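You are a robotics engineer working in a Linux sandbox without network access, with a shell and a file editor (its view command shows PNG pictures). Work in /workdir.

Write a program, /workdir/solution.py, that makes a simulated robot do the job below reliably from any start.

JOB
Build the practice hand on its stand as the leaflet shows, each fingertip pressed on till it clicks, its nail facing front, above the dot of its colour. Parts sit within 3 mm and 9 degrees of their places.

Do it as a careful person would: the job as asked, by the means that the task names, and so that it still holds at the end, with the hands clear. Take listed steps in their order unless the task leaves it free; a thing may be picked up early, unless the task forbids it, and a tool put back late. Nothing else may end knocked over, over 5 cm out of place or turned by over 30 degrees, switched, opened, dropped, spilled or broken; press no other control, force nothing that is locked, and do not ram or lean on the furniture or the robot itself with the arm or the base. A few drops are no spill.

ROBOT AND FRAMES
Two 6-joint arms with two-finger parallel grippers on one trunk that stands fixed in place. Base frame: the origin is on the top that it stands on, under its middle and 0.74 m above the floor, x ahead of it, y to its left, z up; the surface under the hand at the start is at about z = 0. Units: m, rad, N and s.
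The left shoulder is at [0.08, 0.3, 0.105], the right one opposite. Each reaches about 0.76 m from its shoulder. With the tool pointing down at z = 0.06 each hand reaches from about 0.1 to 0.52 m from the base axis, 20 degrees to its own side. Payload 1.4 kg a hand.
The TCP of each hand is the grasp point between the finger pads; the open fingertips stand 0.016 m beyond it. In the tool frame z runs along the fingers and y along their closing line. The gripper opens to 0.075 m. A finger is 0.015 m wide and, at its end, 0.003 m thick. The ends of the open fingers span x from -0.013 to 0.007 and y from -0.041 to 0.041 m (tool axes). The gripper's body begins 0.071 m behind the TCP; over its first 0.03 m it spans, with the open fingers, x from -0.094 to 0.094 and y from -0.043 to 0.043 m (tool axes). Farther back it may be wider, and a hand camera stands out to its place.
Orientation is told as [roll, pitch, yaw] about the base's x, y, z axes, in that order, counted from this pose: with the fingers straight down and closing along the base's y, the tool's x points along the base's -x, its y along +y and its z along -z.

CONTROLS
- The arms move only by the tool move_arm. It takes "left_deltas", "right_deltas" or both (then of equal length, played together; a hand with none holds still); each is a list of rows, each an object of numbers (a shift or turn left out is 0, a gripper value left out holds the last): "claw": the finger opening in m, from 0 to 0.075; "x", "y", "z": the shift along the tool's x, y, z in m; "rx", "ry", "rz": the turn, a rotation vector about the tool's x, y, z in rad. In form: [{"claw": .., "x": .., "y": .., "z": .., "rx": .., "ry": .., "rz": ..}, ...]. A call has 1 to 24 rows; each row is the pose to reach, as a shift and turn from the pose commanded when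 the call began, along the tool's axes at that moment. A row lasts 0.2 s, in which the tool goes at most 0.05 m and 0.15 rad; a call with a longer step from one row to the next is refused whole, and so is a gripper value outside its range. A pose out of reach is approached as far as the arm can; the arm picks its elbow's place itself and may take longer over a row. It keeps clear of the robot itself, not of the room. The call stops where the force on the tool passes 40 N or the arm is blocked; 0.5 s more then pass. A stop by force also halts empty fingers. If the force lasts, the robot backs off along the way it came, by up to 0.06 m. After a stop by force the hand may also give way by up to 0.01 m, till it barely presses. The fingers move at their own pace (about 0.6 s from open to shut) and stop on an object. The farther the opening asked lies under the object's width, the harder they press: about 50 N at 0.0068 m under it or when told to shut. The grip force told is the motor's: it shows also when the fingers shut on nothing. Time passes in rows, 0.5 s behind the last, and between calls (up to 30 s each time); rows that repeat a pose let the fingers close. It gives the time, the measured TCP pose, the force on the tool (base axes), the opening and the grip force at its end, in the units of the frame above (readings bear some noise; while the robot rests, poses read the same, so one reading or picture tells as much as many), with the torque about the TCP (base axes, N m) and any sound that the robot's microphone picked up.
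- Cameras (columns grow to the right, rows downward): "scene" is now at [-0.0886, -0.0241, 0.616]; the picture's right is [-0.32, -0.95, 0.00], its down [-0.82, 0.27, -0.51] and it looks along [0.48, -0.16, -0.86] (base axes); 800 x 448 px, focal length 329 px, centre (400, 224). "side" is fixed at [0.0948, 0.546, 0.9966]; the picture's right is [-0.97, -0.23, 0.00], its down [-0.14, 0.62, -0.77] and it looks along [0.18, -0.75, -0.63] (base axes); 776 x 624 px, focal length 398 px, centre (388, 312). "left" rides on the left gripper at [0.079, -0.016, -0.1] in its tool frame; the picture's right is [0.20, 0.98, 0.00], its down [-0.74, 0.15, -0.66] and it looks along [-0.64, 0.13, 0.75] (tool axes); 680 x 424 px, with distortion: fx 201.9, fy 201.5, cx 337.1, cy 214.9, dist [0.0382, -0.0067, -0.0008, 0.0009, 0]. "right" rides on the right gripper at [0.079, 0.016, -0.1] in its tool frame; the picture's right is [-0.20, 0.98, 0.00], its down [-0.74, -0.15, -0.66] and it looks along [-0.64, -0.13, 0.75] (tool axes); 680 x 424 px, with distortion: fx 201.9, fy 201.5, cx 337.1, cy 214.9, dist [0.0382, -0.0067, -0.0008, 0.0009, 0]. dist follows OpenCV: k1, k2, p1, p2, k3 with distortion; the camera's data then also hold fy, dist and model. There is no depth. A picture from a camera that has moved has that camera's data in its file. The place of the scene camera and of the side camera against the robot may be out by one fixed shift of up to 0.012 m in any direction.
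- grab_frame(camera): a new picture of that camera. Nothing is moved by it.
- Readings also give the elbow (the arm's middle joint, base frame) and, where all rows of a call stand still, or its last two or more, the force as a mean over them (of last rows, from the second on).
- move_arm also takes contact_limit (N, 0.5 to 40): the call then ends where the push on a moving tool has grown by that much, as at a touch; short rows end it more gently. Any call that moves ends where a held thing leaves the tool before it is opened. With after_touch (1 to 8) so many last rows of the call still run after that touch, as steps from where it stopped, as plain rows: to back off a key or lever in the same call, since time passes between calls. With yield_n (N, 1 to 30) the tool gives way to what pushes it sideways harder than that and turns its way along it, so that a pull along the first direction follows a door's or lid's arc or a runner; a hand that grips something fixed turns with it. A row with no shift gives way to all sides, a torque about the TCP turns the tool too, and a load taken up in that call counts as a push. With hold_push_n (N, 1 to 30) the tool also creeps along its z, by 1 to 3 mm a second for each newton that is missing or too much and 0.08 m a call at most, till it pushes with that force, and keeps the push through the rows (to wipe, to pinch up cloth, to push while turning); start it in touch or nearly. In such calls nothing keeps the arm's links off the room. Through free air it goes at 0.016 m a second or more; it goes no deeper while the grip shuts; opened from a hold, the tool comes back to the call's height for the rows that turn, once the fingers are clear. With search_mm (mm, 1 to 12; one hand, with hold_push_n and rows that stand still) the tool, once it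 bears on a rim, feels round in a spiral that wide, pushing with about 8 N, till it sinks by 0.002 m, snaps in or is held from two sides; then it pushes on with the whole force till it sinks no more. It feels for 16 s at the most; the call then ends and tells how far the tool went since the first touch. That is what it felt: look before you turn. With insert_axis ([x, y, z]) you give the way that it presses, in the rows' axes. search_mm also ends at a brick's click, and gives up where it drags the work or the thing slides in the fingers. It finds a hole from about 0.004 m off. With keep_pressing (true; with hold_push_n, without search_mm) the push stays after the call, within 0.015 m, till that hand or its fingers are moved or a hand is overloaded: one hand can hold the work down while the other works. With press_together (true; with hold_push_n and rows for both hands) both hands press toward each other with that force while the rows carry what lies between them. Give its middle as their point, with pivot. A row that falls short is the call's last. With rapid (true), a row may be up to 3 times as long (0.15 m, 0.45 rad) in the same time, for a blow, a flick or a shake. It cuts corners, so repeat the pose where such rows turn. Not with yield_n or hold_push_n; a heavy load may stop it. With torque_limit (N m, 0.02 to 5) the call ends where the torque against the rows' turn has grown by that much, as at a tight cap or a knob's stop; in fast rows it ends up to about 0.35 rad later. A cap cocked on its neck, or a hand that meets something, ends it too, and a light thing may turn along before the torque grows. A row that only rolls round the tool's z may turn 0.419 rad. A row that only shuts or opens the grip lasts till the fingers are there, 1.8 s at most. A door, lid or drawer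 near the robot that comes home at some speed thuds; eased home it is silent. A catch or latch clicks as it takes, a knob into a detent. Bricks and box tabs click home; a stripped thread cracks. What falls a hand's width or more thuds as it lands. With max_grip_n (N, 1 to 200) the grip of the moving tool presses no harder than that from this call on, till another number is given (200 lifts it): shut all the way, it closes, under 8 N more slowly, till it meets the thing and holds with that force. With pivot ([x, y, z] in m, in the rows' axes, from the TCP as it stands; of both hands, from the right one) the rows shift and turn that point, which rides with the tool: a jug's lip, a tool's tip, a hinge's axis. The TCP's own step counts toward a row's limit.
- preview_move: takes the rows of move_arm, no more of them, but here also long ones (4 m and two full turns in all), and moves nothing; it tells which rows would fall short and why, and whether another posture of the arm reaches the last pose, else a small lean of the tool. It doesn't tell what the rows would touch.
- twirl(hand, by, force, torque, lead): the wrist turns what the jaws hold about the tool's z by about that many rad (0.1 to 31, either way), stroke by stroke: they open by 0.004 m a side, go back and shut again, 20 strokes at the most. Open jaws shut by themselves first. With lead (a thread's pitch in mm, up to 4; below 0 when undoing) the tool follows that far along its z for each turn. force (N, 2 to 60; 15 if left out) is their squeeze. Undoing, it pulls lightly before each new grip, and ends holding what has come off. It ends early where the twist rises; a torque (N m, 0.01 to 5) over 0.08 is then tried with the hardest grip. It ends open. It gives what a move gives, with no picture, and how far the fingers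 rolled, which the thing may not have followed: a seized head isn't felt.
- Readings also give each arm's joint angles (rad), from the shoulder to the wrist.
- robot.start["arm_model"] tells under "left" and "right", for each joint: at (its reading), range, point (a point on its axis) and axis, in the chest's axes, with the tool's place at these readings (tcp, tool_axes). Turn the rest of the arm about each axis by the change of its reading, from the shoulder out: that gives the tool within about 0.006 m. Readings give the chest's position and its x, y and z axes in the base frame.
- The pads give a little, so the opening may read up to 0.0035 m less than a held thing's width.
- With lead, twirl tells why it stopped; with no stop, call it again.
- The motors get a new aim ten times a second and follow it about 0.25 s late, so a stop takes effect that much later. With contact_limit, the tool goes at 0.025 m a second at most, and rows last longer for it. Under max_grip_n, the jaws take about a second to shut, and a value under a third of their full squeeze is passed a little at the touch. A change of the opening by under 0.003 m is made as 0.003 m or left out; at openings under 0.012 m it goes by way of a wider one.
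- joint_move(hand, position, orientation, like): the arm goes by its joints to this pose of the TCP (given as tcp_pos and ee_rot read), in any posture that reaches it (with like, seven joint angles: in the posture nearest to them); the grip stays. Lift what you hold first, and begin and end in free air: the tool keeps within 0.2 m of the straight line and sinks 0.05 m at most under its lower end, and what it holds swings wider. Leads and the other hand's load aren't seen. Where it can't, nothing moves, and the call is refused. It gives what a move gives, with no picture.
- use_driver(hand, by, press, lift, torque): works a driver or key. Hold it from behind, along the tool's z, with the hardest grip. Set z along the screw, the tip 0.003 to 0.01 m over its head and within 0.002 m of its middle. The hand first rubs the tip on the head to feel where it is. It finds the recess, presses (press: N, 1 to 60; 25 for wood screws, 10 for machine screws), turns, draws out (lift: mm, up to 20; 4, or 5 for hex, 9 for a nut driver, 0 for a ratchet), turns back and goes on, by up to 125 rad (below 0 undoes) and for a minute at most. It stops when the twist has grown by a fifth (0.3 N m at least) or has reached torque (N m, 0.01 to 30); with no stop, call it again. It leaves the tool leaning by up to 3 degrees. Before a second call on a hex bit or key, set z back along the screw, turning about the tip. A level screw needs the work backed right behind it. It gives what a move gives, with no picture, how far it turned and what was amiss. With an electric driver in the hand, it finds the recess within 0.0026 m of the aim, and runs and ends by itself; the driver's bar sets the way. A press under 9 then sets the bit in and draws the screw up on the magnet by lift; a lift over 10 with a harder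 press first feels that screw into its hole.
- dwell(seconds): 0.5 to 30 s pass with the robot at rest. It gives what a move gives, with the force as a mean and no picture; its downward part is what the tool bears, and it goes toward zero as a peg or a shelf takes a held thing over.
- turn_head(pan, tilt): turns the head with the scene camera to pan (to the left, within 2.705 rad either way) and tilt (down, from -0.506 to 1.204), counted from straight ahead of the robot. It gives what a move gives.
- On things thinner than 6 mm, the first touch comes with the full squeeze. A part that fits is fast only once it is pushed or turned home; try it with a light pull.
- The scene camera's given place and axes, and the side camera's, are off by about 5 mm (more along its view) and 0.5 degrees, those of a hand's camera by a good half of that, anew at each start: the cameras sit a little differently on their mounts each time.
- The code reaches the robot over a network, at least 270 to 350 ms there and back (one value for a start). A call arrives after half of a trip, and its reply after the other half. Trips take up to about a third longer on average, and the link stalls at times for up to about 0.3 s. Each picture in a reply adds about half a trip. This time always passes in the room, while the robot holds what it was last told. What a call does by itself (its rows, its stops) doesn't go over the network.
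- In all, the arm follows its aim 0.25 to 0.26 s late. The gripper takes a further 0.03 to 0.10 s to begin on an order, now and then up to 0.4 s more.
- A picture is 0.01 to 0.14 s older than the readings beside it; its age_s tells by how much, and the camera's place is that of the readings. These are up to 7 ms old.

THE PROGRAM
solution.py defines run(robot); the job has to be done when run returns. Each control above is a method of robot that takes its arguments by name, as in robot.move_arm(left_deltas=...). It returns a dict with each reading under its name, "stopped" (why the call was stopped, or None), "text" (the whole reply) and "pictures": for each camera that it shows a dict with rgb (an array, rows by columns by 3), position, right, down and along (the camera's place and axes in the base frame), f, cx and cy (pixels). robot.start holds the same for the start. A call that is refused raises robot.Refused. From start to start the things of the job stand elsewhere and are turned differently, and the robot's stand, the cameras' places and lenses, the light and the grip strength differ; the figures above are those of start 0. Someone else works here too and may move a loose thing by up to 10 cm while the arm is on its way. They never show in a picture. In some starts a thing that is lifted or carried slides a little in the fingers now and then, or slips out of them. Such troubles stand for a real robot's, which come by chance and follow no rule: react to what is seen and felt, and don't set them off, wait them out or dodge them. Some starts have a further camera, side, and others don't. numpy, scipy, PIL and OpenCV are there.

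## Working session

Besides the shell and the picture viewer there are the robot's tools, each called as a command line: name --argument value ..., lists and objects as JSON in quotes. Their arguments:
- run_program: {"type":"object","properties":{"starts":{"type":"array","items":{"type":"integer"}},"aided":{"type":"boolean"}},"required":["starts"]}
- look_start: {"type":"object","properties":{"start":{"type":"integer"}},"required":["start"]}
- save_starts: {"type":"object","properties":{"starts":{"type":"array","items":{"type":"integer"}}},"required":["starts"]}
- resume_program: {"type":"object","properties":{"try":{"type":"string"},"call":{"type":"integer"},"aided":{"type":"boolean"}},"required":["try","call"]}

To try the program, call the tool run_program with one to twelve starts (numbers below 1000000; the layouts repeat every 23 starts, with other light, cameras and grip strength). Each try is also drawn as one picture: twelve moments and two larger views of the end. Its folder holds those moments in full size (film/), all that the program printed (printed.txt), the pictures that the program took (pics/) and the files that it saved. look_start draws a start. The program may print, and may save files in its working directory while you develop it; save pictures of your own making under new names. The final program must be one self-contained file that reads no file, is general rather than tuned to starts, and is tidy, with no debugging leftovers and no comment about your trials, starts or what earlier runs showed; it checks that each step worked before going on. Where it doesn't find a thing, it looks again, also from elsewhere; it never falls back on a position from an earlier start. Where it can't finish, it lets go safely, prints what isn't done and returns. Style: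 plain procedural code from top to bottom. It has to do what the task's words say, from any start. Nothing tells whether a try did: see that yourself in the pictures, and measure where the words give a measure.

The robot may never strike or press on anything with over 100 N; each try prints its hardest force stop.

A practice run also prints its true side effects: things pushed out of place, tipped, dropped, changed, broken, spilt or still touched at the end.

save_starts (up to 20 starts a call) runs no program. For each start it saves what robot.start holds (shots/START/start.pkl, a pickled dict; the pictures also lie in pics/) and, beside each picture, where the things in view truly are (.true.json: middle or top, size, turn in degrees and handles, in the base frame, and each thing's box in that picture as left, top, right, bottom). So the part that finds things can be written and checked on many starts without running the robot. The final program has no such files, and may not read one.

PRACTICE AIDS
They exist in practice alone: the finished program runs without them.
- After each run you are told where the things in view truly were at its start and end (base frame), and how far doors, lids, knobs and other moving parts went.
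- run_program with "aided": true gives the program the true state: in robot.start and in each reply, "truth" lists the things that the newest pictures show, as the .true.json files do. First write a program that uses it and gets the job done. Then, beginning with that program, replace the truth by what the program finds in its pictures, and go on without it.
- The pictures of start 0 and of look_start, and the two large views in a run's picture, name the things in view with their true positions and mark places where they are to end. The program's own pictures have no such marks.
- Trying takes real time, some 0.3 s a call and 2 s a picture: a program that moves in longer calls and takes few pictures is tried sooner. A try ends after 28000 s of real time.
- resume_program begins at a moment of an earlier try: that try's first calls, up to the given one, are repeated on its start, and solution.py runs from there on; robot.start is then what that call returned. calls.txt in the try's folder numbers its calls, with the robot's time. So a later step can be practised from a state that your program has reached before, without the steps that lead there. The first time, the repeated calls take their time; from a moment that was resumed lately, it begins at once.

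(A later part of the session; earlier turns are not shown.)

```bash
cd /workdir && ls && wc -l src/*.py && cat src/a_math.py src/b_arm.py
```

```text
__pycache__
armdata.pkl
armfit.py
armfit2.py
armfit3.py
ba.py
ba0.pkl
ba1.pkl
calib.py
calib2.py
cams0.pkl
dev.py
dv.py
gripcams.pkl
gv.pkl
lib0.py
mkviews.py
old
par.json
pics
runs
shapes0.py
shots
showpar.py
solution.py
src
start0
t1.py
t2.py
t3.py
t4.py
t5.py
t6.py
tl.py
truth.py
v
views0.pkl
views1.pkl
xl.py
zv.py
   74 src/a_math.py
   81 src/b_arm.py
  156 src/c_sight.py
   37 src/d_view.py
   93 src/e_shapes.py
  232 src/f_track.py
  121 src/g_room.py
  109 src/h_move.py
  151 src/i_plan.py
  120 src/k_hands.py
 1174 total
"""Build the practice hand on its stand."""
import cv2
import numpy as np
from scipy.sparse.csgraph import dijkstra
from scipy.spatial import ConvexHull
from scipy.spatial.transform import Rotation

MM = 0.001
DEG = np.pi / 180
EX, EY, EZ = np.eye(3)


# ---------------------------------------------------------------- poses

def turn(v):
    return cv2.Rodrigues(np.array(v, float))[0]


def turn_vector(R):
    return Rotation.from_matrix(R).as_rotvec()


def pose(R=None, p=(0, 0, 0)):
    T = np.eye(4)
    if R is not None:
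        T[:3, :3] = R
    T[:3, 3] = p
    return T


def shift(x, y, z):
    return pose(p=(x, y, z))


def spin(axis, angle):
    return pose(turn(axis * angle))


def inverse(T):
    return pose(T[:3, :3].T, -T[:3, :3].T @ T[:3, 3])


def carry(T, points):
    return points @ T[:3, :3].T + T[:3, 3]


def nudged(T, d):
    """T shifted by d[:3] and turned by d[3:], both in its own axes."""
    return T @ pose(turn(d[3:]), d[:3])


def offset(A, B):
    """The nudge that takes pose A to pose B."""
    D = inverse(A) @ B
    return np.r_[D[:3, 3], turn_vector(D[:3, :3])]


def swing(A, B):
    """The matrix that turns a small nudge of pose A into that of pose B, which rides on A."""
    D = inverse(B) @ A
    R = D[:3, :3]
    return np.block([[R, np.cross(np.eye(3), D[:3, 3]) @ R], [np.zeros((3, 3)), R]])


def moved(T, v):
    return pose(T[:3, :3], T[:3, 3] + v)


def norm(v):
    return np.linalg.norm(v, axis=-1)


def unit(v):
    return v / np.maximum(norm(v), 1e-12)[..., None]


# ---------------------------------------------------------------- the arms' geometry

HANDS = ('left', 'right')
SIDE = {'left': 1, 'right': -1}
POINTING_DOWN = np.diag([-1.0, 1, -1])
AXES = (2, 1, 1, 1, 0, 2)
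LINKS = np.array([[0, 0, 0.105], [0.02, 0, 0], [0, 0, 0.264], [-0.06, 0, 0.245], [0, 0, 0.0739], [0, 0, 0]])
TCP = shift(0.044, 0, 0.1665)
LOWEST = np.array([-2.58, -1.536, 0.5, -1.536, -1.536, -2.059])
HIGHEST = np.array([2.58, 2.059, 3.054, 1.536, 1.536, 2.059])
MASSES = ((1, [0, 0, 0.13], 1.0), (2, [-0.05, 0, 0.13], 0.9), (3, [0, 0, 0.06], 0.45), (4, [0.04, 0, 0], 0.4), (5, [0, 0, 0.06], 0.8))
FLEX = np.array([0, 0.74, 0.59, 3.8, 10.2, 0]) * 0.001
DROOP = np.array([0, 0.6, 0.4, 1.9, 1.7, 0]) * 0.001
BACKLASH = np.array([2.7, 1.1, 0.1, 0.2, 0.9, 0.3]) * 0.001
STIFFNESS = np.array([80.0, 80, 80, 10, 10, 10])
FOOT = {hand: shift(0.06, 0.3 * SIDE[hand], 0) for hand in HANDS}
FOOT_LEAN = np.array([5.4, 0.5, -1.5, -1.3, -16.6, 0]) * 0.001
MOUNT = {hand: spin(EZ, (-90 - 11.7 * SIDE[hand]) * DEG) @ spin(EX, 41.06 * DEG) @ spin(EZ, np.pi) for hand in HANDS}
MOUNT = {hand: moved(MOUNT[hand], [0.079, -0.0163 * SIDE[hand], -0.1003]) for hand in HANDS}


def link_frames(foot, q):
    """Poses of the six links, and last of the tool, for joint angles q (..., 6)."""
    frames = [foot]
    for k, axis in enumerate(AXES):
        a, b = (axis + 1) % 3, (axis + 2) % 3
        step = np.tile(shift(*LINKS[k]), q.shape[:-1] + (1, 1))
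        step[..., a, a] = step[..., b, b] = np.cos(q[..., k])
        step[..., b, a], step[..., a, b] = np.sin(q[..., k]), -np.sin(q[..., k])
        frames.append(frames[-1] @ step)
    return frames[1:] + [frames[-1] @ TCP]


def forward(foot, q):
    return link_frames(foot, q)[-1]


def backward(foot, T):
    """Joint angles for the tool poses T (..., 4, 4); nan where they are out of reach."""
    T = inverse(foot) @ T @ inverse(TCP)
    x, y, z = np.moveaxis(T[..., :3, 3], -1, 0)
    swivel = np.arctan2(y, x)
    c, s = np.cos(swivel)[..., None], np.sin(swivel)[..., None]
    out, aside = c * T[..., 0, :3] + s * T[..., 1, :3], c * T[..., 1, :3] - s * T[..., 0, :3]
    pitch = np.arctan2(out[..., 2], T[..., 2, 2]) % (2 * np.pi)
    x = np.hypot(x, y) - LINKS[1, 0] - LINKS[4, 2] * np.sin(pitch)
    z = z - LINKS[0, 2] - LINKS[4, 2] * np.cos(pitch)
    upper, lower = norm(LINKS[2]), norm(LINKS[3])
    bend = (x * x + z * z - upper ** 2 - lower ** 2) / (2 * upper * lower)
    bend = np.arccos(np.where(abs(bend) < 1, bend, np.nan))
    shoulder = np.arctan2(x, z) - np.arctan2(lower * np.sin(bend), upper + lower * np.cos(bend))
    elbow = bend - np.arctan2(LINKS[3, 0], LINKS[3, 2])
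    return np.stack([swivel, shoulder, elbow, pitch - shoulder - elbow, -np.arcsin(aside[..., 2].clip(-1, 1)),
                     np.arctan2(aside[..., 0], aside[..., 1])], -1)


def joint_slopes(foot, q, T):
    """The nudge of pose T, which rides on the tool, for a turn of each joint."""
    return np.array([swing(F, T)[:, 3 + axis] for F, axis in zip(link_frames(foot, q), AXES)]).T


def sag(q, effort=0.0):
    """How far the links hang off what their motors read, under their weight and the torques of a push."""
    frames = link_frames(np.eye(4), q)
    load = np.zeros(q.shape) - effort
    for k, middle, mass in MASSES:
        place = frames[k][..., :3, :3] @ middle + frames[k][..., :3, 3]
        for j in range(1, k + 1):
            load[..., j] += (np.cross(place - frames[j][..., :3, 3], -9.81 * mass * EZ) * frames[j][..., :3, AXES[j]]).sum(-1)
    return FLEX * load + DROOP * np.tanh(load / 0.1)


def read_tool(reading, hand):
    return pose(Rotation.from_euler('xyz', reading[hand + '_ee_rot']).as_matrix() @ POINTING_DOWN, reading[hand + '_tcp_pos'])


def camera_as_told(picture):
    U, _, V = np.linalg.svd(np.c_[picture['right'], picture['down'], picture['along']])
    return pose(U @ V, picture['position'])
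```

```bash
cd /workdir && cat src/c_sight.py src/d_view.py src/e_shapes.py
```

```text
# ---------------------------------------------------------------- solids

def ring(z, a, b, r, x=0.0, y=0.0, n=6):
    """A rectangle of half sides a, b with corners rounded by r (mm), at height z."""
    t = np.concatenate([np.linspace(k, k + 1, n + 1) for k in range(4)]) * np.pi / 2
    sx, sy = np.repeat([1, -1, -1, 1], n + 1), np.repeat([1, 1, -1, -1], n + 1)
    return np.c_[x + sx * (a - r) + r * np.cos(t), y + sy * (b - r) + r * np.sin(t), z + 0 * t] * MM


def solid(pieces, marks=()):
    """Convex pieces (colour, points) and flat marks (colour, colour around it, closed outline)."""
    corners, planes, first, edges, faces, colours = [], [], [], [], [], []
    for colour, points in pieces:
        hull = ConvexHull(points)
        _, keep, face = np.unique(hull.equations.round(5), axis=0, return_index=True, return_inverse=True)
        face = face.ravel() + sum(map(len, planes))
        first.append(sum(map(len, planes)))
        planes.append(hull.equations[keep])
        for k in range(3):
            other = hull.neighbors[:, k]
            real = face < face[other]
            edges.append(np.delete(hull.simplices, k, 1)[real] + sum(map(len, corners)))
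            faces.append(np.c_[face, face[other]][real])
            colours += [(colour, -1)] * real.sum()
        corners.append(points)
    bulk = np.vstack(corners)
    planes = np.vstack(planes)
    faces = np.vstack(faces)
    normals = [planes[faces]]
    for colour, around, line in marks:
        up = unit(np.cross(line - line.mean(0), np.roll(line, -1, 0) - line.mean(0)).sum(0))
        k = np.arange(len(line))
        edges.append(np.c_[k, np.roll(k, -1)] + sum(map(len, corners)))
        normals.append(np.tile(np.r_[up, -up @ line[0]], (len(line), 2, 1)))
        colours += [(colour, around)] * len(line)
        corners.append(line)
    centre = (bulk.min(0) + bulk.max(0)) / 2
    return dict(corners=np.vstack(corners), bulk=bulk, planes=planes, first=np.array(first), edges=np.vstack(edges),
                sides=np.concatenate(normals), edge_colours=np.array(colours), colours=np.array([c for c, _ in pieces]),
                centre=centre, radius=norm(bulk - centre).max())


def cast(shape, eye, rays):
    """Depth at which each ray from eye enters the shape (inf if it misses) and the colour met there."""
    depth, colour = np.full(len(rays), np.inf), np.full(len(rays), -1)
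    to = shape['centre'] - eye
    near = np.flatnonzero(norm(np.cross(unit(rays), to)) < shape['radius'])
    if len(near):
        planes = shape['planes'].astype(np.float32)
        slope = rays[near].astype(np.float32) @ planes[:, :3].T
        t = -(planes[:, :3] @ eye + planes[:, 3]).astype(np.float32) / np.where(slope == 0, np.float32(1e-12), slope)
        enter = np.maximum.reduceat(np.where(slope < 0, t, -np.inf), shape['first'], 1)
        leave = np.minimum.reduceat(np.where(slope >= 0, t, np.inf), shape['first'], 1)
        enter = np.where((enter < leave) & (enter > 0), enter, np.inf)
        depth[near], colour[near] = enter.min(1), shape['colours'][enter.argmin(1)]
    return depth, colour


def cast_all(placed, rays):
    """Depth, colour and number of the nearest of the placed shapes (shape, pose in the camera's frame)."""
    depth, colour, owner = np.full(len(rays), np.inf), np.full(len(rays), -1), np.full(len(rays), -1)
    for k, (shape, T) in enumerate(placed):
        d, c = cast(shape, -T[:3, :3].T @ T[:3, 3], rays @ T[:3, :3])
        nearer = d < depth
        depth[nearer], colour[nearer], owner[nearer] = d[nearer], c[nearer], k
    return depth, colour, owner


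def pixels(view, points):
    return points[..., :2] / np.maximum(points[..., 2:], 1e-6) * view['f'] + view['centre']


def rays_at(view, uv):
    return np.concatenate([(uv - view['centre']) / view['f'], np.ones(uv.shape[:-1] + (1,))], -1)


def in_picture(view, uv, border=0):
    h, w = view['valid'].shape
    u, v = np.rint(np.clip(uv, -1, 9999)).astype(int).T
    inside = (u >= 0) & (u < w) & (v >= 0) & (v < h)
    return inside & (view['valid'][v.clip(0, h - 1), u.clip(0, w - 1)] > border)


def outline(view, placed, k, spacing=3.0):
    """Points on the visible outline and marks of placed shape k, with what lies on either side of them."""
    shape, T = placed[k]
    eye = -T[:3, :3].T @ T[:3, 3]
    facing = shape['sides'][..., :3] @ eye + shape['sides'][..., 3] > 0
    mark = shape['edge_colours'][:, 1] >= 0
    chosen = np.flatnonzero(np.where(mark, facing[:, 0], facing[:, 0] != facing[:, 1]))
    a, b = shape['corners'][shape['edges'][chosen].T]
    middle = (a + b) / 2 - eye
    length = np.cumsum(norm(np.cross(b - a, unit(middle))) / np.maximum(norm(middle), 0.04)) * view['f'].mean()
    at = np.arange(spacing / 2, length[-1], spacing) if len(length) else np.zeros(0)
    e = np.searchsorted(length, at)
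    start = np.r_[0, length][e]
    part = (at - start) / (length[e] - start)
    local = a[e] + part[:, None] * (b - a)[e]
    point = carry(T, local)
    uv = pixels(view, point)
    keep = (point[:, 2] > 0.02) & in_picture(view, uv, 4)
    e, part, local, point, uv = e[keep], part[keep], local[keep], point[keep], uv[keep]
    along, edge = unit((b - a)[e]), chosen[e]
    sides = shape['sides'][edge, :, :3]
    outward = np.where(mark[edge, None], np.cross(along, sides[:, 0]), sides.sum(1))
    tangent = unit(pixels(view, carry(T, local + 1e-4 * along)) - uv)
    normal = np.c_[tangent[:, 1], -tangent[:, 0]]
    normal *= np.sign(((pixels(view, carry(T, local + 1e-4 * outward)) - uv) * normal).sum(1))[:, None]
    inner, outer = shape['edge_colours'][edge].T
    depth, colour, owner = cast_all(placed, rays_at(view, np.vstack([uv - normal, uv + 2.5 * normal])))
    n = len(uv)
    own = (owner[:n] == k) & ((colour[:n] == inner) | mark[edge]) & (depth[:n] > point[:, 2] - np.where(mark[edge], 0.004, 0.02))
    free = np.where(mark[edge], (owner[n:] == k) & (depth[n:] > point[:, 2] - 0.006) | (depth[n:] > point[:, 2]),
                    (colour[n:] != inner) & ((depth[n:] > point[:, 2] - 0.002) | (owner[n:] == k)))
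    keep = own & free
    found = dict(local=local, uv=uv, normal=normal, inner=inner, outer=np.where(mark[edge], outer, colour[n:]), edge=edge, part=part)
    return {key: value[keep] for key, value in found.items()}


def sample(image, uv):
    uv = uv.astype(np.float32)
    flat = uv.reshape(-1, 2)
    flat = np.pad(flat, ((0, -len(flat) % 1024 + 1024), (0, 0))).reshape(-1, 1024, 2)
    got = cv2.remap(image, flat, None, cv2.INTER_LINEAR, borderMode=cv2.BORDER_REPLICATE)
    return got.reshape((-1,) + image.shape[2:])[:uv.size // 2].reshape(uv.shape[:-1] + image.shape[2:])


def edge_profiles(view, line, reach):
    """For each outline point, the steps of colour along its normal: their places (px) and how well they suit."""
    steps = np.arange(-reach - 3, reach + 3.25, 0.5)
    uv = line['uv'][:, None] + steps[:, None] * line['normal'][:, None]
    aside = line['normal'][:, None, ::-1] * [0.8, -0.8]
    colour = sum(sample(view['rgb'], uv + k * aside) for k in (-1, 0, 1)) / 3
    like = np.zeros(uv.shape[:2], np.float32)
    for c in np.unique(line['inner']):
        like[line['inner'] == c] = sample(view['like'][c], uv[line['inner'] == c])
    inner, outer = (like[:, :-12] + like[:, 2:-10]) / 2, (like[:, 10:-2] + like[:, 12:]) / 2
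    change = unit(colour[:, 10:-2] - colour[:, 2:-10])
    slope = colour[:, 2:] - colour[:, :-2]
    before, here, after = [(slope[:, k:slope.shape[1] - 10 + k] * change).sum(-1) for k in (4, 5, 6)]
    strength = norm(slope)
    peak = (strength[:, 5:-5] >= strength[:, 4:-6]) & (strength[:, 5:-5] > strength[:, 6:-4])
    fine = np.clip((after - before) / np.maximum(2 * (2 * here - before - after), 1e-6), -1, 1)
    suit = peak * np.clip(inner - outer, 0, 1) * np.clip(here / 0.04, 0, 1)
    best = np.argsort(-suit, 1)[:, :3]
    return np.take_along_axis(steps[6:-6] + 0.5 * fine, best, 1), np.take_along_axis(suit, best, 1)


def pixel_slopes(view, T, line):
    """How far each outline point moves along its normal (px) as its shape, at T in the camera, is nudged."""
    point = carry(T, line['local'])
    nf = line['normal'] * view['f']
    own = np.c_[nf, -(nf * point[:, :2]).sum(1) / point[:, 2]] / point[:, 2:] @ T[:3, :3]
    return np.c_[own, np.cross(line['local'], own)]


# ---------------------------------------------------------------- pictures

SKIN, GREY, PURPLE, WHITE, DARK, RED, PINK, YELLOW, TEAL, BLUE, HOLE, STEEL = range(12)
HUES = {SKIN: (-35, 24, 0.06, 0.16), RED: (7, 17, 0.4, 0.7), PINK: (28, 19, 0.15, 0.35), YELLOW: (-82, 22, 0.25, 0.6),
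        TEAL: (178, 25, 0.2, 0.5), BLUE: (127, 25, 0.3, 0.55)}


def ramp(x, low, high):
    return np.clip((x - low) / (high - low), 0, 1)


def table_tint(picture):
    """The colour cast of a camera, from the bright surfaces in its picture."""
    rgb = picture['rgb'][8:230:4, ::4].reshape(-1, 3) + 4.0
    rgb = rgb[rgb[:, 1] >= np.percentile(rgb[:, 1], 60)]
    return np.median(rgb / rgb[:, 1:2], 0)


def prepare(picture, tint):
    """The picture without distortion and colour cast, with a map of likeness for each colour."""
    f = np.array([picture['f'], picture.get('fy', picture['f'])])
    centre = np.array([picture['cx'], picture['cy']]) - 0.5
    K = np.array([[f[0], 0, centre[0]], [0, f[1], centre[1]], [0, 0, 1]])
    h, w = picture['rgb'].shape[:2]
    u, v = cv2.initUndistortRectifyMap(K, np.array(picture.get('dist', np.zeros(5)), float), None, K, (w, h), cv2.CV_32FC1)
    rgb = cv2.remap((picture['rgb'] + np.float32(4)) / tint.astype(np.float32), u, v, cv2.INTER_CUBIC, borderMode=cv2.BORDER_REPLICATE)
    rgb = np.maximum(rgb, 1) / np.percentile(rgb[:h // 2:3, ::3, 1], 90)
    red, green, blue = np.log(cv2.GaussianBlur(rgb, (0, 0), 0.6)).transpose(2, 0, 1)
    depth, hue = cv2.cartToPolar(red - green, blue - green, angleInDegrees=True)
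    like = {c: ramp(abs((hue - middle + 180) % 360 - 180), width, width / 2) * ramp(depth, low, high)
            for c, (middle, width, low, high) in HUES.items()}
    light = green / 0.25
    like.update({GREY: -light, PURPLE: -light, DARK: -light, HOLE: -light, WHITE: light, STEEL: -like[SKIN]})
    valid = np.minimum(np.minimum(u, w - 1 - u), np.minimum(v - 2, h - 1 - v))
    return dict(rgb=rgb, like=like, valid=valid, f=f, centre=centre, hue=hue, depth=depth)


# ---------------------------------------------------------------- the things of the job (mm)
# A part's origin lies where it rests on its seat; z is up, -y its front, +x the thumb's side.
# A loft is a stack of rounded rectangles, each given as: z, half length, half width, corner radius, x, y.

FINGERS = {'thumb': (34, 10.75), 'index finger': (54, 9.0), 'long finger': (66, 9.0), 'ring finger': (54, 9.0), 'little finger': (38, 8.0)}
TIPS = {'red tip': (RED, 9.6), 'pink tip': (PINK, 8.12), 'yellow tip': (YELLOW, 8.12), 'teal tip': (TEAL, 8.12), 'blue tip': (BLUE, 7.7)}
PLATES = {'stand': 24, 'finger holder': 16, 'palm holder': 20}
SOCKETS = dict(zip(FINGERS, [(61, 0.3, 54), (33, 0.3, 86), (11, 0.3, 86), (-11, 0.3, 86), (-33, 0.3, 86)]))
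FINGER_GIRTH = [(0, 0.92), (0.15, 0.99), (0.35, 0.95), (0.6, 1.0), (0.85, 0.92), (1, 0.885)]
TIP_GIRTH = [(0, 0.98), (6, 1.005), (12, 1.01), (18, 0.955), (23, 0.81), (26.5, 0.46), (27.2, 0.11)]
NAIL = [(9, 3.1, -7.8, 0.6), (11, 6.1, -7.7, 2.1), (18, 7.3, -7.55, 3.05), (26, 6.9, -7.3, 2.65), (32, 5.3, -6.95, 1.35), (35, 3.1, -6.65, 0.2), (36.5, 0.9, -6.9, 0.1)]
WRIST = [(0, 29.6, 20.2), (4, 30.3, 21.07), (14, 29.0, 19.75), (24, 27.94, 18.89), (34, 27.85, 18.12), (42, 28.41, 17.43)]
PALM = [(0, 26.5, 16.5, 0), (10, 30.0, 17.5, 0), (25, 36.2, 16.4, 2), (45, 41.2, 15.5, 0.1), (65, 44.8, 14.5, 0.2), (84, 45.5, 13.1, 0.15), (86, 44.0, 10.8, 0.2)]
THUMB_BALL = [(12, 8.9, 8.9, 25.5), (22, 17.5, 15.5, 34.8), (34, 17.45, 14.5, 50.5), (46, 15.1, 13.3, 57.8), (53.9, 11.4, 11.4, 61.1)]
WRIST_TENON = [(-16, 13.2, 8.2, 0.3), (-15.2, 14, 9, 0.6), (0, 14, 9, 0.6)]
PALM_TENON = [(-16, 12.2, 5.2, 0.3), (-15.2, 13, 6, 0.6), (0, 13, 6, 0.6)]
PEG = [(-12, 4.0, 3.2, 0.3), (-11.2, 4.8, 4.0, 0.6), (0, 4.8, 4.0, 0.6)]
STUD = [(0, 4.0, 3.0, 1.0), (7.2, 4.0, 3.0, 1.0)]
# A jaw's cross sections: z, x of its back and front edge, thickness at the back and at the front.
JAW = np.array([(-66, -94, 7, 14, 26), (-49, -94, 6, 12, 26.5), (-36, -65, 6, 9, 20), (-27, -50, 6, 7, 15.5), (-9, -27, 6, 4.5, 6.5), (16, -6.5, 5, 2.8, 2.8)])


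def loft(rows, x=0.0, y=0.0, z=0.0):
    return np.array([(*row, 0, 0)[:6] for row in rows], float) + [z, 0, 0, 0, x, y]


def oblong(z, a, b, x=0.0, y=0.0):
    return ring(z, a, b, 0.3, x, y, n=1)


def built(lofts, marks=(), extra=(), facets=6):
    pieces = [(colour, np.vstack([ring(*row, n=facets if row[3] > 2 else 2) for row in rows[k:k + 2]]))
              for colour, rows in lofts if colour is not None for k in range(len(rows) - 1)]
    shape = solid(pieces + list(extra), marks)
    shape['lofts'] = [rows * MM for _, rows in lofts]
    shape['blur'] = np.diag(np.r_[[0.12 * MM] * 3, [0.15 * MM / shape['radius']] * 3] ** 2)
    return shape


def stand_shape():
    marks = [(DARK, PURPLE, oblong(0, 15.3, 10.4, 0, 8)), (WHITE, PURPLE, oblong(0, 71.1, 12.1, 0, -36))]
    marks += [(colour, WHITE, ring(0, 8.5, 8.5, 8.5, x, -36)) for (colour, _), (x, _, _) in zip(TIPS.values(), SOCKETS.values())]
    return built([(PURPLE, loft([(-22, 75, 55, 12.2), (-1, 75, 55, 12.2), (0, 74, 54, 11.2)]))], marks)


def holder_shape(name, marks):
    return built([(GREY, loft([(0.8 - PLATES[name], 100, 120, 10), (0, 100, 120, 10)]))], marks)


def wrist_shape():
    return built([(SKIN, loft([(z, a, b, b) for z, a, b in WRIST])), (STEEL, loft(WRIST_TENON))], [(HOLE, SKIN, oblong(42, 14.2, 7.3))])


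def palm_shape():
    lofts = [(SKIN, loft([(z, a, b, b * 0.95, x) for z, a, b, x in rows])) for rows in (PALM, THUMB_BALL)]
    return built(lofts + [(STEEL, loft(PALM_TENON))], [(HOLE, SKIN, oblong(z, 5.5, 4.85, x, y)) for x, y, z in SOCKETS.values()])


def finger_shape(length, girth):
    body = loft([(t * length, girth * s, girth * s * 0.955, girth * s * 0.955) for t, s in FINGER_GIRTH])
    return built([(SKIN, body), (STEEL, loft(PEG)), (STEEL, loft(STUD, z=length))], facets=4)


def tip_shape(colour, girth):
    body = loft([(z, 8 * s, 7.64 * s, 7.64 * s, 0, 0.35) for z, s in TIP_GIRTH]) * np.r_[1, [girth / 8] * 5]
    t = np.array([-1, -1, -0.67, -0.33, 0, 0.33, 0.67, 1, 1])
    back = np.r_[0.6, np.zeros(7), 0.6]
    nail = np.vstack([np.c_[t * w * girth / 8, (y + curl * t * t + back) * girth / 8, z + 0 * t] for z, w, y, curl in NAIL]) * MM
    nail_room = loft([(z, w, 0.45 * w, 0.45 * w, 0, y + 0.45 * w) for z, w, y, _ in NAIL]) * np.r_[1, [girth / 8] * 5]
    return built([(SKIN, body), (None, nail_room)], [(HOLE, SKIN, oblong(0, 5.25, 4.8)[::-1])], [(colour, nail)], facets=4)


def jaw_shape(side):
    rims = [np.array([(back, 0, z), (front, 0, z), (back, thin, z), (front, thick, z)]) * [MM, side * MM, MM] for z, back, front, thin, thick in JAW]
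    return solid([(DARK, np.vstack(rims[k:k + 2])) for k in range(len(rims) - 1)])


SHAPES = {'stand': stand_shape(), 'finger holder': holder_shape('finger holder', []), 'palm holder': holder_shape('palm holder', []),
          'wrist': wrist_shape(), 'palm': palm_shape(), **{name: finger_shape(*size) for name, size in FINGERS.items()},
          **{name: tip_shape(*look) for name, look in TIPS.items()}}
JAWS = {side: jaw_shape(side) for side in (-1, 1)}
GRIPPER = solid([(DARK, np.array([(x, y, z) for x in (-94, 9) for y in (-65, 65) for z in (-61, -200)]) * MM)])

# Each part's place in the finished hand, in the leaflet's order: what it sits on, and where.
SEATS = {'wrist': ('stand', shift(0, 8 * MM, 0)), 'palm': ('wrist', shift(0, 0, 42 * MM)),
         **{name: ('palm', shift(*np.array(at) * MM)) for name, at in SOCKETS.items()},
         **{tip: (finger, shift(0, 0, FINGERS[finger][0] * MM)) for tip, finger in zip(TIPS, FINGERS)}}
# Where the parts are kept, unless they have been left lying about.
STORES = {'wrist': ('palm holder', shift(0, -55 * MM, 0)), 'palm': ('palm holder', shift(0, 50 * MM, 0)),
          **{name: ('finger holder', shift(x * MM, 50 * MM, 0)) for name, x in zip(FINGERS, (-39, -78, 39, 78, 0))},
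          **{name: ('finger holder', shift(x * MM, -50 * MM, 0)) for name, x in zip(TIPS, (0, 39, -78, 78, -39))}}
```

```bash
cd /workdir && cat src/f_track.py src/g_room.py
```

```text
# ---------------------------------------------------------------- what is known, and how well

OFFSETS, FOOTING, MOUNTING, DRIFT = (slice(k, k + 6) for k in range(0, 24, 6))
ARM_DOUBT = np.array([12, 6, 10, 25, 28, 36, 6, 3, 2, 3, 3, 0, 2.5, 1.5, 4, 3, 3, 3, 0.8, 0.7, 0.7, 1.5, 1.5, 1.5]) * 0.001


def doubt(place, angle, tilt=None, height=None):
    """Standard deviations of a pose, from millimetres and degrees."""
    tilt, height = angle if tilt is None else tilt, place if height is None else height
    return np.array([place * MM, place * MM, height * MM, tilt * DEG, tilt * DEG, angle * DEG])


def new_job(robot):
    job = dict(robot=robot, arms={}, things={}, room=[], random=np.random.default_rng(0), clicks=0)
    for k, hand in enumerate(HANDS):
        job['arms'][hand] = dict(at=slice(24 * k, 24 * k + 24), fix=np.zeros(24), way=np.zeros(6), lag=np.array([-PLAY, PLAY]),
                                 effort=np.zeros(6), aim=None, last_look=None, tints=[], holds=None)
    for k, name in enumerate(SHAPES):
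        job['things'][name] = dict(at=slice(48 + 6 * k, 54 + 6 * k), on=None, pose=None)
    job['cov'] = np.diag(np.r_[ARM_DOUBT, ARM_DOUBT, np.zeros(6 * len(SHAPES))] ** 2)
    note(job, robot.start)
    return job


def note(job, reading):
    job['reading'] = reading
    for hand, arm in job['arms'].items():
        arm['read'] = backward(FOOT[hand], read_tool(reading, hand))
        arm['sag'] = sag(arm['read'], arm['effort'])
        arm['gap'] = reading[hand + '_finger_gap']


def foot_of(job, hand):
    return nudged(FOOT[hand], FOOT_LEAN + job['arms'][hand]['fix'][FOOTING])


def misreading(arm):
    return arm['fix'][OFFSETS] + arm['fix'][DRIFT]


def joints_of(job, hand):
    """The angles at which the links truly stand."""
    arm = job['arms'][hand]
    return arm['read'] + arm['sag'] - BACKLASH * arm['way'] + misreading(arm)


def mount_of(job, hand):
    return nudged(MOUNT[hand], job['arms'][hand]['fix'][MOUNTING])


def where(job, name):
    """The pose of a thing or a tool in the base frame."""
    if name is None:
        return np.eye(4)
    if name in HANDS:
        return forward(foot_of(job, name), joints_of(job, name))
    return where(job, job['things'][name]['on']) @ job['things'][name]['pose']


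def slopes_of(job, name, T):
    """How pose T, which rides on a thing or a tool, is nudged by each of the unknowns."""
    slopes = np.zeros((6, len(job['cov'])))
    if name in HANDS:
        foot, own = foot_of(job, name), slopes[:, job['arms'][name]['at']]
        own[:, OFFSETS] = own[:, DRIFT] = joint_slopes(foot, joints_of(job, name), T)
        own[:, FOOTING] = swing(foot, T)
    elif name is not None:
        slopes = slopes_of(job, job['things'][name]['on'], T)
        slopes[:, job['things'][name]['at']] = swing(where(job, name), T)
    return slopes


def slopes_in_camera(job, hand, name):
    T = where(job, name)
    slopes = slopes_of(job, name, T) - slopes_of(job, hand, T)
    slopes[:, job['arms'][hand]['at']][:, MOUNTING] -= swing(where(job, hand) @ mount_of(job, hand), T)
    return slopes


def put(job, name, on, T, spread):
    """Take a thing to be at T on another one (None: in the base frame), whatever was known of it before."""
    thing = job['things'][name]
    thing.update(on=on, pose=T, seat=T, play=spread)
    job['cov'][thing['at']] = job['cov'][:, thing['at']] = 0
    loosen(job, name, spread)


def loosen(job, name, spread):
    at = job['things'][name]['at']
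    job['cov'][at, at] += np.diag(spread ** 2)


def fade(job, at, kept, spread):
    """Keep only a share of what is known of some unknowns; the rest of their spread comes anew."""
    job['cov'][at] *= kept
    job['cov'][:, at] *= kept
    job['cov'][at, at] += np.diag((1 - kept ** 2) * spread ** 2)


def shake(job, name, kept=0.8):
    """A touch may have moved a part within the play of its socket, and also all that it stands on."""
    while name in SEATS and job['things'][name]['seat'] is not None:
        thing = job['things'][name]
        thing['pose'] = nudged(thing['seat'], kept * offset(thing['seat'], thing['pose']))
        fade(job, thing['at'], kept, thing['play'])
        name = thing['on']


def hand_over(job, name, on):
    """From now on the thing rides on another one, or on a tool; it stays where it is."""
    thing, T = job['things'][name], where(job, name)
    change = np.eye(len(job['cov']))
    change[thing['at']] = slopes_of(job, name, T) - slopes_of(job, on, T)
    job['cov'] = change @ job['cov'] @ change.T
    thing.update(on=on, pose=inverse(where(job, on)) @ T, seat=None)


def known(job):
    return [name for name, thing in job['things'].items() if thing['pose'] is not None]


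def snapshot(job):
    return {hand: job['arms'][hand]['fix'] for hand in HANDS}, {name: job['things'][name]['pose'] for name in known(job)}


def restore(job, saved, change):
    for hand, fix in saved[0].items():
        job['arms'][hand]['fix'] = fix + change[job['arms'][hand]['at']]
    for name, T in saved[1].items():
        job['things'][name]['pose'] = nudged(T, change[job['things'][name]['at']])


def scene_in_camera(job, hand):
    """The known things, then the hand's own gripper, each with its pose in the camera's frame."""
    tool = inverse(mount_of(job, hand))
    world = tool @ inverse(where(job, hand))
    jaws = [(JAWS[side], tool @ shift(0, side * job['arms'][hand]['gap'] / 2, 0)) for side in (-1, 1)]
    return [(SHAPES[name], world @ where(job, name)) for name in known(job)] + jaws + [(GRIPPER, tool)]


def nearest_steps(line, expected, width):
    """Of each outline point's colour steps the one that suits best near the expected place, and its weight."""
    weight = line['suit'] * np.exp(-0.5 * ((line['steps'] - expected[:, None]) / width) ** 2)
    best = weight.argmax(1)[:, None]
    return np.take_along_axis(line['steps'], best, 1)[:, 0], np.take_along_axis(weight, best, 1)[:, 0]


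def trace(view, placed, k, width):
    """The outline of placed shape k with the colour steps found near it; None if too little of it shows."""
    shape, T = placed[k]
    size = shape['radius'] / max(norm(carry(T, shape['centre'])), 0.05) * view['f'][0]
    line = outline(view, placed, k, np.clip(size / 14, 1.2, 5) * (1.5 if width > 2 else 1))
    if len(line['uv']) < 8:
        return None
    line['steps'], line['suit'] = edge_profiles(view, line, int(2 * width + 2))
    line['slopes'] = pixel_slopes(view, T, line)
    return line


def fit_round(job, view, slopes, widths, change):
    """One round of matching outlines to a picture: the new change of the unknowns, its gain and the outlines."""
    placed, order = scene_in_camera(job, view['hand']), known(job)
    lines = {name: trace(view, placed, order.index(name), width) for name, width in widths.items()}
    lines = {name: line for name, line in lines.items() if line is not None}
    if not lines:
        return change, 0 * job['cov'], lines
    A = np.vstack([slopes[name] for name in lines])
    spread, better = job['cov'] @ A.T, change
    for _ in range(3):
        firmness, pull = np.zeros((len(A), len(A))), np.zeros(len(A))
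        for k, (name, line) in enumerate(lines.items()):
            J, at = line['slopes'], slice(6 * k, 6 * k + 6)
            step, weight = nearest_steps(line, J @ slopes[name] @ (better - change), widths[name])
            line['weight'], line['support'] = weight, weight.mean()
            weight = weight * ramp(weight.mean(), 0.12, 0.3) / widths[name] ** 2
            H = J.T @ (J * weight[:, None])
            blur = np.linalg.inv(np.eye(6) + H @ SHAPES[name]['blur'])
            firmness[at, at], pull[at] = blur @ H, blur @ J.T @ (weight * step)
        gain = spread @ np.linalg.inv(np.eye(len(A)) + firmness @ A @ spread)
        better = gain @ (pull + firmness @ A @ change)
    return better, gain @ firmness @ spread.T, lines


def fit_view(job, view, names=None, tries=1):
    """Correct what is known by the outlines in a picture; gives the outlines with the support that they found."""
    hand, order = view['hand'], known(job)
    placed, slopes, spreads = scene_in_camera(job, hand), {}, {}
    for name in order if names is None else names:
        shape, T = placed[order.index(name)]
        points = carry(T, shape['bulk'][::5])
        if norm(points).min() < 0.6 and (in_picture(view, pixels(view, points)) & (points[:, 2] > 0.02)).any():
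            slopes[name] = slopes_in_camera(job, hand, name)
            spread = np.sqrt(np.diag(slopes[name] @ job['cov'] @ slopes[name].T))
            spreads[name] = np.hypot(spread[:3].max(), spread[3:5].max() * shape['radius']) / max(norm(points).mean(), 0.08) * view['f'][0]
    saved, results = snapshot(job), []
    rounds = int(np.clip(2.5 + 2 * np.log(max([1, *spreads.values()])), 2, 7))
    for attempt in range(tries):
        change = job['random'].multivariate_normal(np.zeros(len(job['cov'])), job['cov'] * (attempt > 0), method='eigh', check_valid='ignore')
        for k in range(rounds):
            restore(job, saved, change)
            widths = {name: np.clip(1.2 + 1.3 * spread, 0.8, 12) ** (1 - k / (rounds - 1)) * 0.8 ** (k / (rounds - 1)) for name, spread in spreads.items()}
            change, gained, lines = fit_round(job, view, slopes, widths, change)
        results.append((sum(line['weight'].sum() for line in lines.values()), change, gained, lines))
    _, change, gained, lines = max(results, key=lambda result: result[0])
    restore(job, saved, change)
    job['cov'] = job['cov'] - (gained + gained.T) / 2
    return lines


def take_view(job, hand):
    """A prepared picture of a hand's camera, taken with the arm at rest."""
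    arm = job['arms'][hand]
    for _ in range(3):
        picture = job['robot'].grab_frame(camera=hand)['pictures'][hand]
        if norm(offset(read_tool(job['reading'], hand) @ MOUNT[hand], camera_as_told(picture))[3:]) < 0.006:
            break
        note(job, job['robot'].dwell(seconds=0.5))
    arm['tints'].append(table_tint(picture))
    kept = np.exp(-0.05 - norm(arm['read'] - arm['last_look']) / 0.4) if arm['last_look'] is not None else 0
    fade(job, slice(arm['at'].start + DRIFT.start, arm['at'].stop), kept, ARM_DOUBT[DRIFT])
    arm['fix'] = np.r_[arm['fix'][:DRIFT.start], kept * arm['fix'][DRIFT]]
    arm['last_look'] = arm['read']
    return dict(prepare(picture, np.median(arm['tints'], 0)), hand=hand)


def look(job, hand, names=None, tries=1):
    view = take_view(job, hand)
    view['lines'] = fit_view(job, view, names, tries)
    view['camera'] = where(job, hand) @ mount_of(job, hand)
    return view


# ---------------------------------------------------------------- keeping clear of things

def jaw_balls():
    balls = []
    for z in (16, 12, 8, 3, -2, -8, -14, -21, -29, -38, -47, -56, -65):
        back, front, thin, thick = (np.interp(z, JAW[:, 0], JAW[:, k]) for k in range(1, 5))
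        for t in np.linspace(0, 1, int((front - back) / (5 if z > -15 else 11)) + 2):
            balls += [(back + t * (front - back), y, z, 0) for y in (0, thin + t * (thick - thin))]
    return np.array(balls) * MM


def string_of_balls(a, b, count):
    return np.linspace(a, b, count) * MM


JAW_BALLS = jaw_balls()
BODY_BALLS = np.vstack([string_of_balls((x, -44, -79, 12), (x, 44, -79, 12), 6) for x in (-86, -66, -46, -26, -6)]
                       + [string_of_balls((-44, 0, -110, 34), (-44, 0, -185, 34), 4), string_of_balls((-88, -25, -98, 13), (-88, 25, -98, 13), 3)])
CAMERA_BALLS = string_of_balls((-15, 0, -135, 8), (65, 16, -120, 8), 6), string_of_balls((88, 17, -113, 24), (0, 0, 0, 0), 1)
LINK_BALLS = {1: string_of_balls((0, 0, 0, 55), (0, 0, 264, 48), 7),
              2: np.vstack([string_of_balls((-55, 0, 20, 42), (-60, 0, 245, 38), 7)]),
              3: string_of_balls((-15, 0, 74, 34), (-80, 0, 74, 34), 3)}


def gripper_balls(hand, gap):
    """Balls (x, y, z, radius) that cover the gripper, in the tool's axes."""
    jaw = JAW_BALLS + [0, gap / 2, 0, 0]
    return np.vstack([jaw, jaw * [1, -1, 1, 1], BODY_BALLS, np.vstack(CAMERA_BALLS) * [1, -SIDE[hand], 1, 1]])


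def balls_at(T, balls):
    places = balls[:, :3] @ np.swapaxes(T[..., :3, :3], -1, -2) + T[..., None, :3, 3]
    return np.concatenate([places, np.broadcast_to(balls[:, 3:], places.shape[:-1] + (1,))], -1)


def arm_balls(foot, q):
    frames = link_frames(foot, q)
    return np.concatenate([balls_at(frames[k], balls) for k, balls in LINK_BALLS.items()], -2)


def distance(lofts, points):
    """How far points lie outside the lofts; below zero inside."""
    nearest = np.full(len(points), np.inf)
    x, y, z = points.T
    for rows in lofts:
        a, b, r, x0, y0 = (np.interp(z, rows[:, 0], rows[:, k]) if np.ptp(rows[:, k]) else rows[0, k] for k in range(1, 6))
        u, v = abs(x - x0) - a + r, abs(y - y0) - b + r
        side = np.hypot(np.maximum(u, 0), np.maximum(v, 0)) + np.minimum(np.maximum(u, v), 0) - r
        end = np.maximum(rows[0, 0] - z, z - rows[-1, 0])
        nearest = np.minimum(nearest, np.hypot(np.maximum(side, 0), np.maximum(end, 0)) + np.minimum(np.maximum(side, end), 0))
    return nearest


def obstacle(shape, T, margin=0.0):
    return dict(lofts=shape['lofts'], middle=carry(T, shape['centre']), radius=shape['radius'], back=inverse(T), margin=margin)


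def clearance(obstacles, balls, enough=0.03):
    """For each set of balls (sets, balls, 4) the least room to the obstacles, up to what is enough."""
    room = np.full(len(balls), enough)
    middle = balls[..., :3].mean(1)
    radius = (norm(balls[..., :3] - middle[:, None]) + balls[..., 3]).max(1)
    for thing in obstacles:
        reach = thing['radius'] + thing['margin'] + enough
        near = np.flatnonzero(norm(middle - thing['middle']) < radius + reach)
        row, column = np.nonzero(((balls[near, :, :3] - thing['middle']) ** 2).sum(-1) < (balls[near, :, 3] + reach) ** 2)
        if len(row):
            close = balls[near[row], column]
            np.minimum.at(room, near[row], distance(thing['lofts'], carry(thing['back'], close[:, :3])) - close[:, 3] - thing['margin'])
    return room


def post(x, y, low, high, radius):
    """An upright cylinder as an obstacle."""
    half = (high - low) / 2
    lofts = [loft([(-half, radius, radius, radius), (half, radius, radius, radius)])]
    return obstacle(dict(lofts=lofts, centre=np.zeros(3), radius=np.hypot(half, radius)), shift(x, y, low + half))


def rides_on(job, name, carrier):
    while name not in (carrier, None, *HANDS):
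        name = job['things'][name]['on']
    return name == carrier


def surroundings(job, hand, without=()):
    """What an arm has to keep clear of."""
    other = HANDS[1 - HANDS.index(hand)]
    things = [obstacle(SHAPES[name], where(job, name)) for name in known(job) if name not in without and not rides_on(job, name, hand)]
    balls = [arm_balls(foot_of(job, other), joints_of(job, other)), balls_at(where(job, other), OTHER_HAND)]
    robot = [post(x, y, z - r, z + r, r) for x, y, z, r in np.vstack(balls)] + [post(0.06, 0.3 * SIDE[other], 0, 0.1, 0.06)]
    return things + robot + job['room'] + CAMERA_POLE


def load_balls(name, held):
    """Points on a part that has pose `held` in the tool's axes."""
    bulk = SHAPES[name]['bulk']
    _, keep = np.unique(np.rint(bulk / 0.005), axis=0, return_index=True)
    return np.c_[carry(held, bulk[keep]), np.zeros(len(keep))]


def room_for(job, hand, q, balls, obstacles, enough=0.03):
    """The room that the arm, and the balls that ride on its tool, have at joint angles q (n, 6); -1 out of range."""
    room, read = np.full(len(q), -1.0), q - misreading(job['arms'][hand])
    fine = np.flatnonzero(np.all((read > LOWEST + 0.03) & (read < HIGHEST - 0.03), 1))
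    foot, own_foot = foot_of(job, hand), [post(0.06, 0.3 * SIDE[hand], 0, 0.1, 0.06)]
    for k in range(0, len(fine), 200):
        rows = fine[k:k + 200]
        links, tool = arm_balls(foot, q[rows]), forward(foot, q[rows])
        bulky = balls_at(tool, OTHER_HAND)[:, :, None]
        itself = (norm(bulky[..., :3] - links[:, None, :7, :3]) - bulky[..., 3] - links[:, None, :7, 3]).min((1, 2))
        placed = balls_at(tool, balls)
        above_table = np.minimum(*[(b[..., 2] - b[..., 3]).min(1) for b in (placed, links)])
        room[rows] = np.min([clearance(obstacles + own_foot, placed, enough), clearance(obstacles, links, enough), itself + 0.02, above_table], 0)
    return room


OTHER_HAND = np.array([(0, 0, -5, 45), (-40, 0, -60, 70), (-44, 0, -150, 45), (85, 0, -113, 40), (25, 0, -128, 25)]) * MM
CAMERA_POLE = [post(0, 0, 0, 0.03, 0.05)] + [post(-0.22 * z, 0, z, z + 0.1, 0.04) for z in np.arange(0, 0.6, 0.1)]
```

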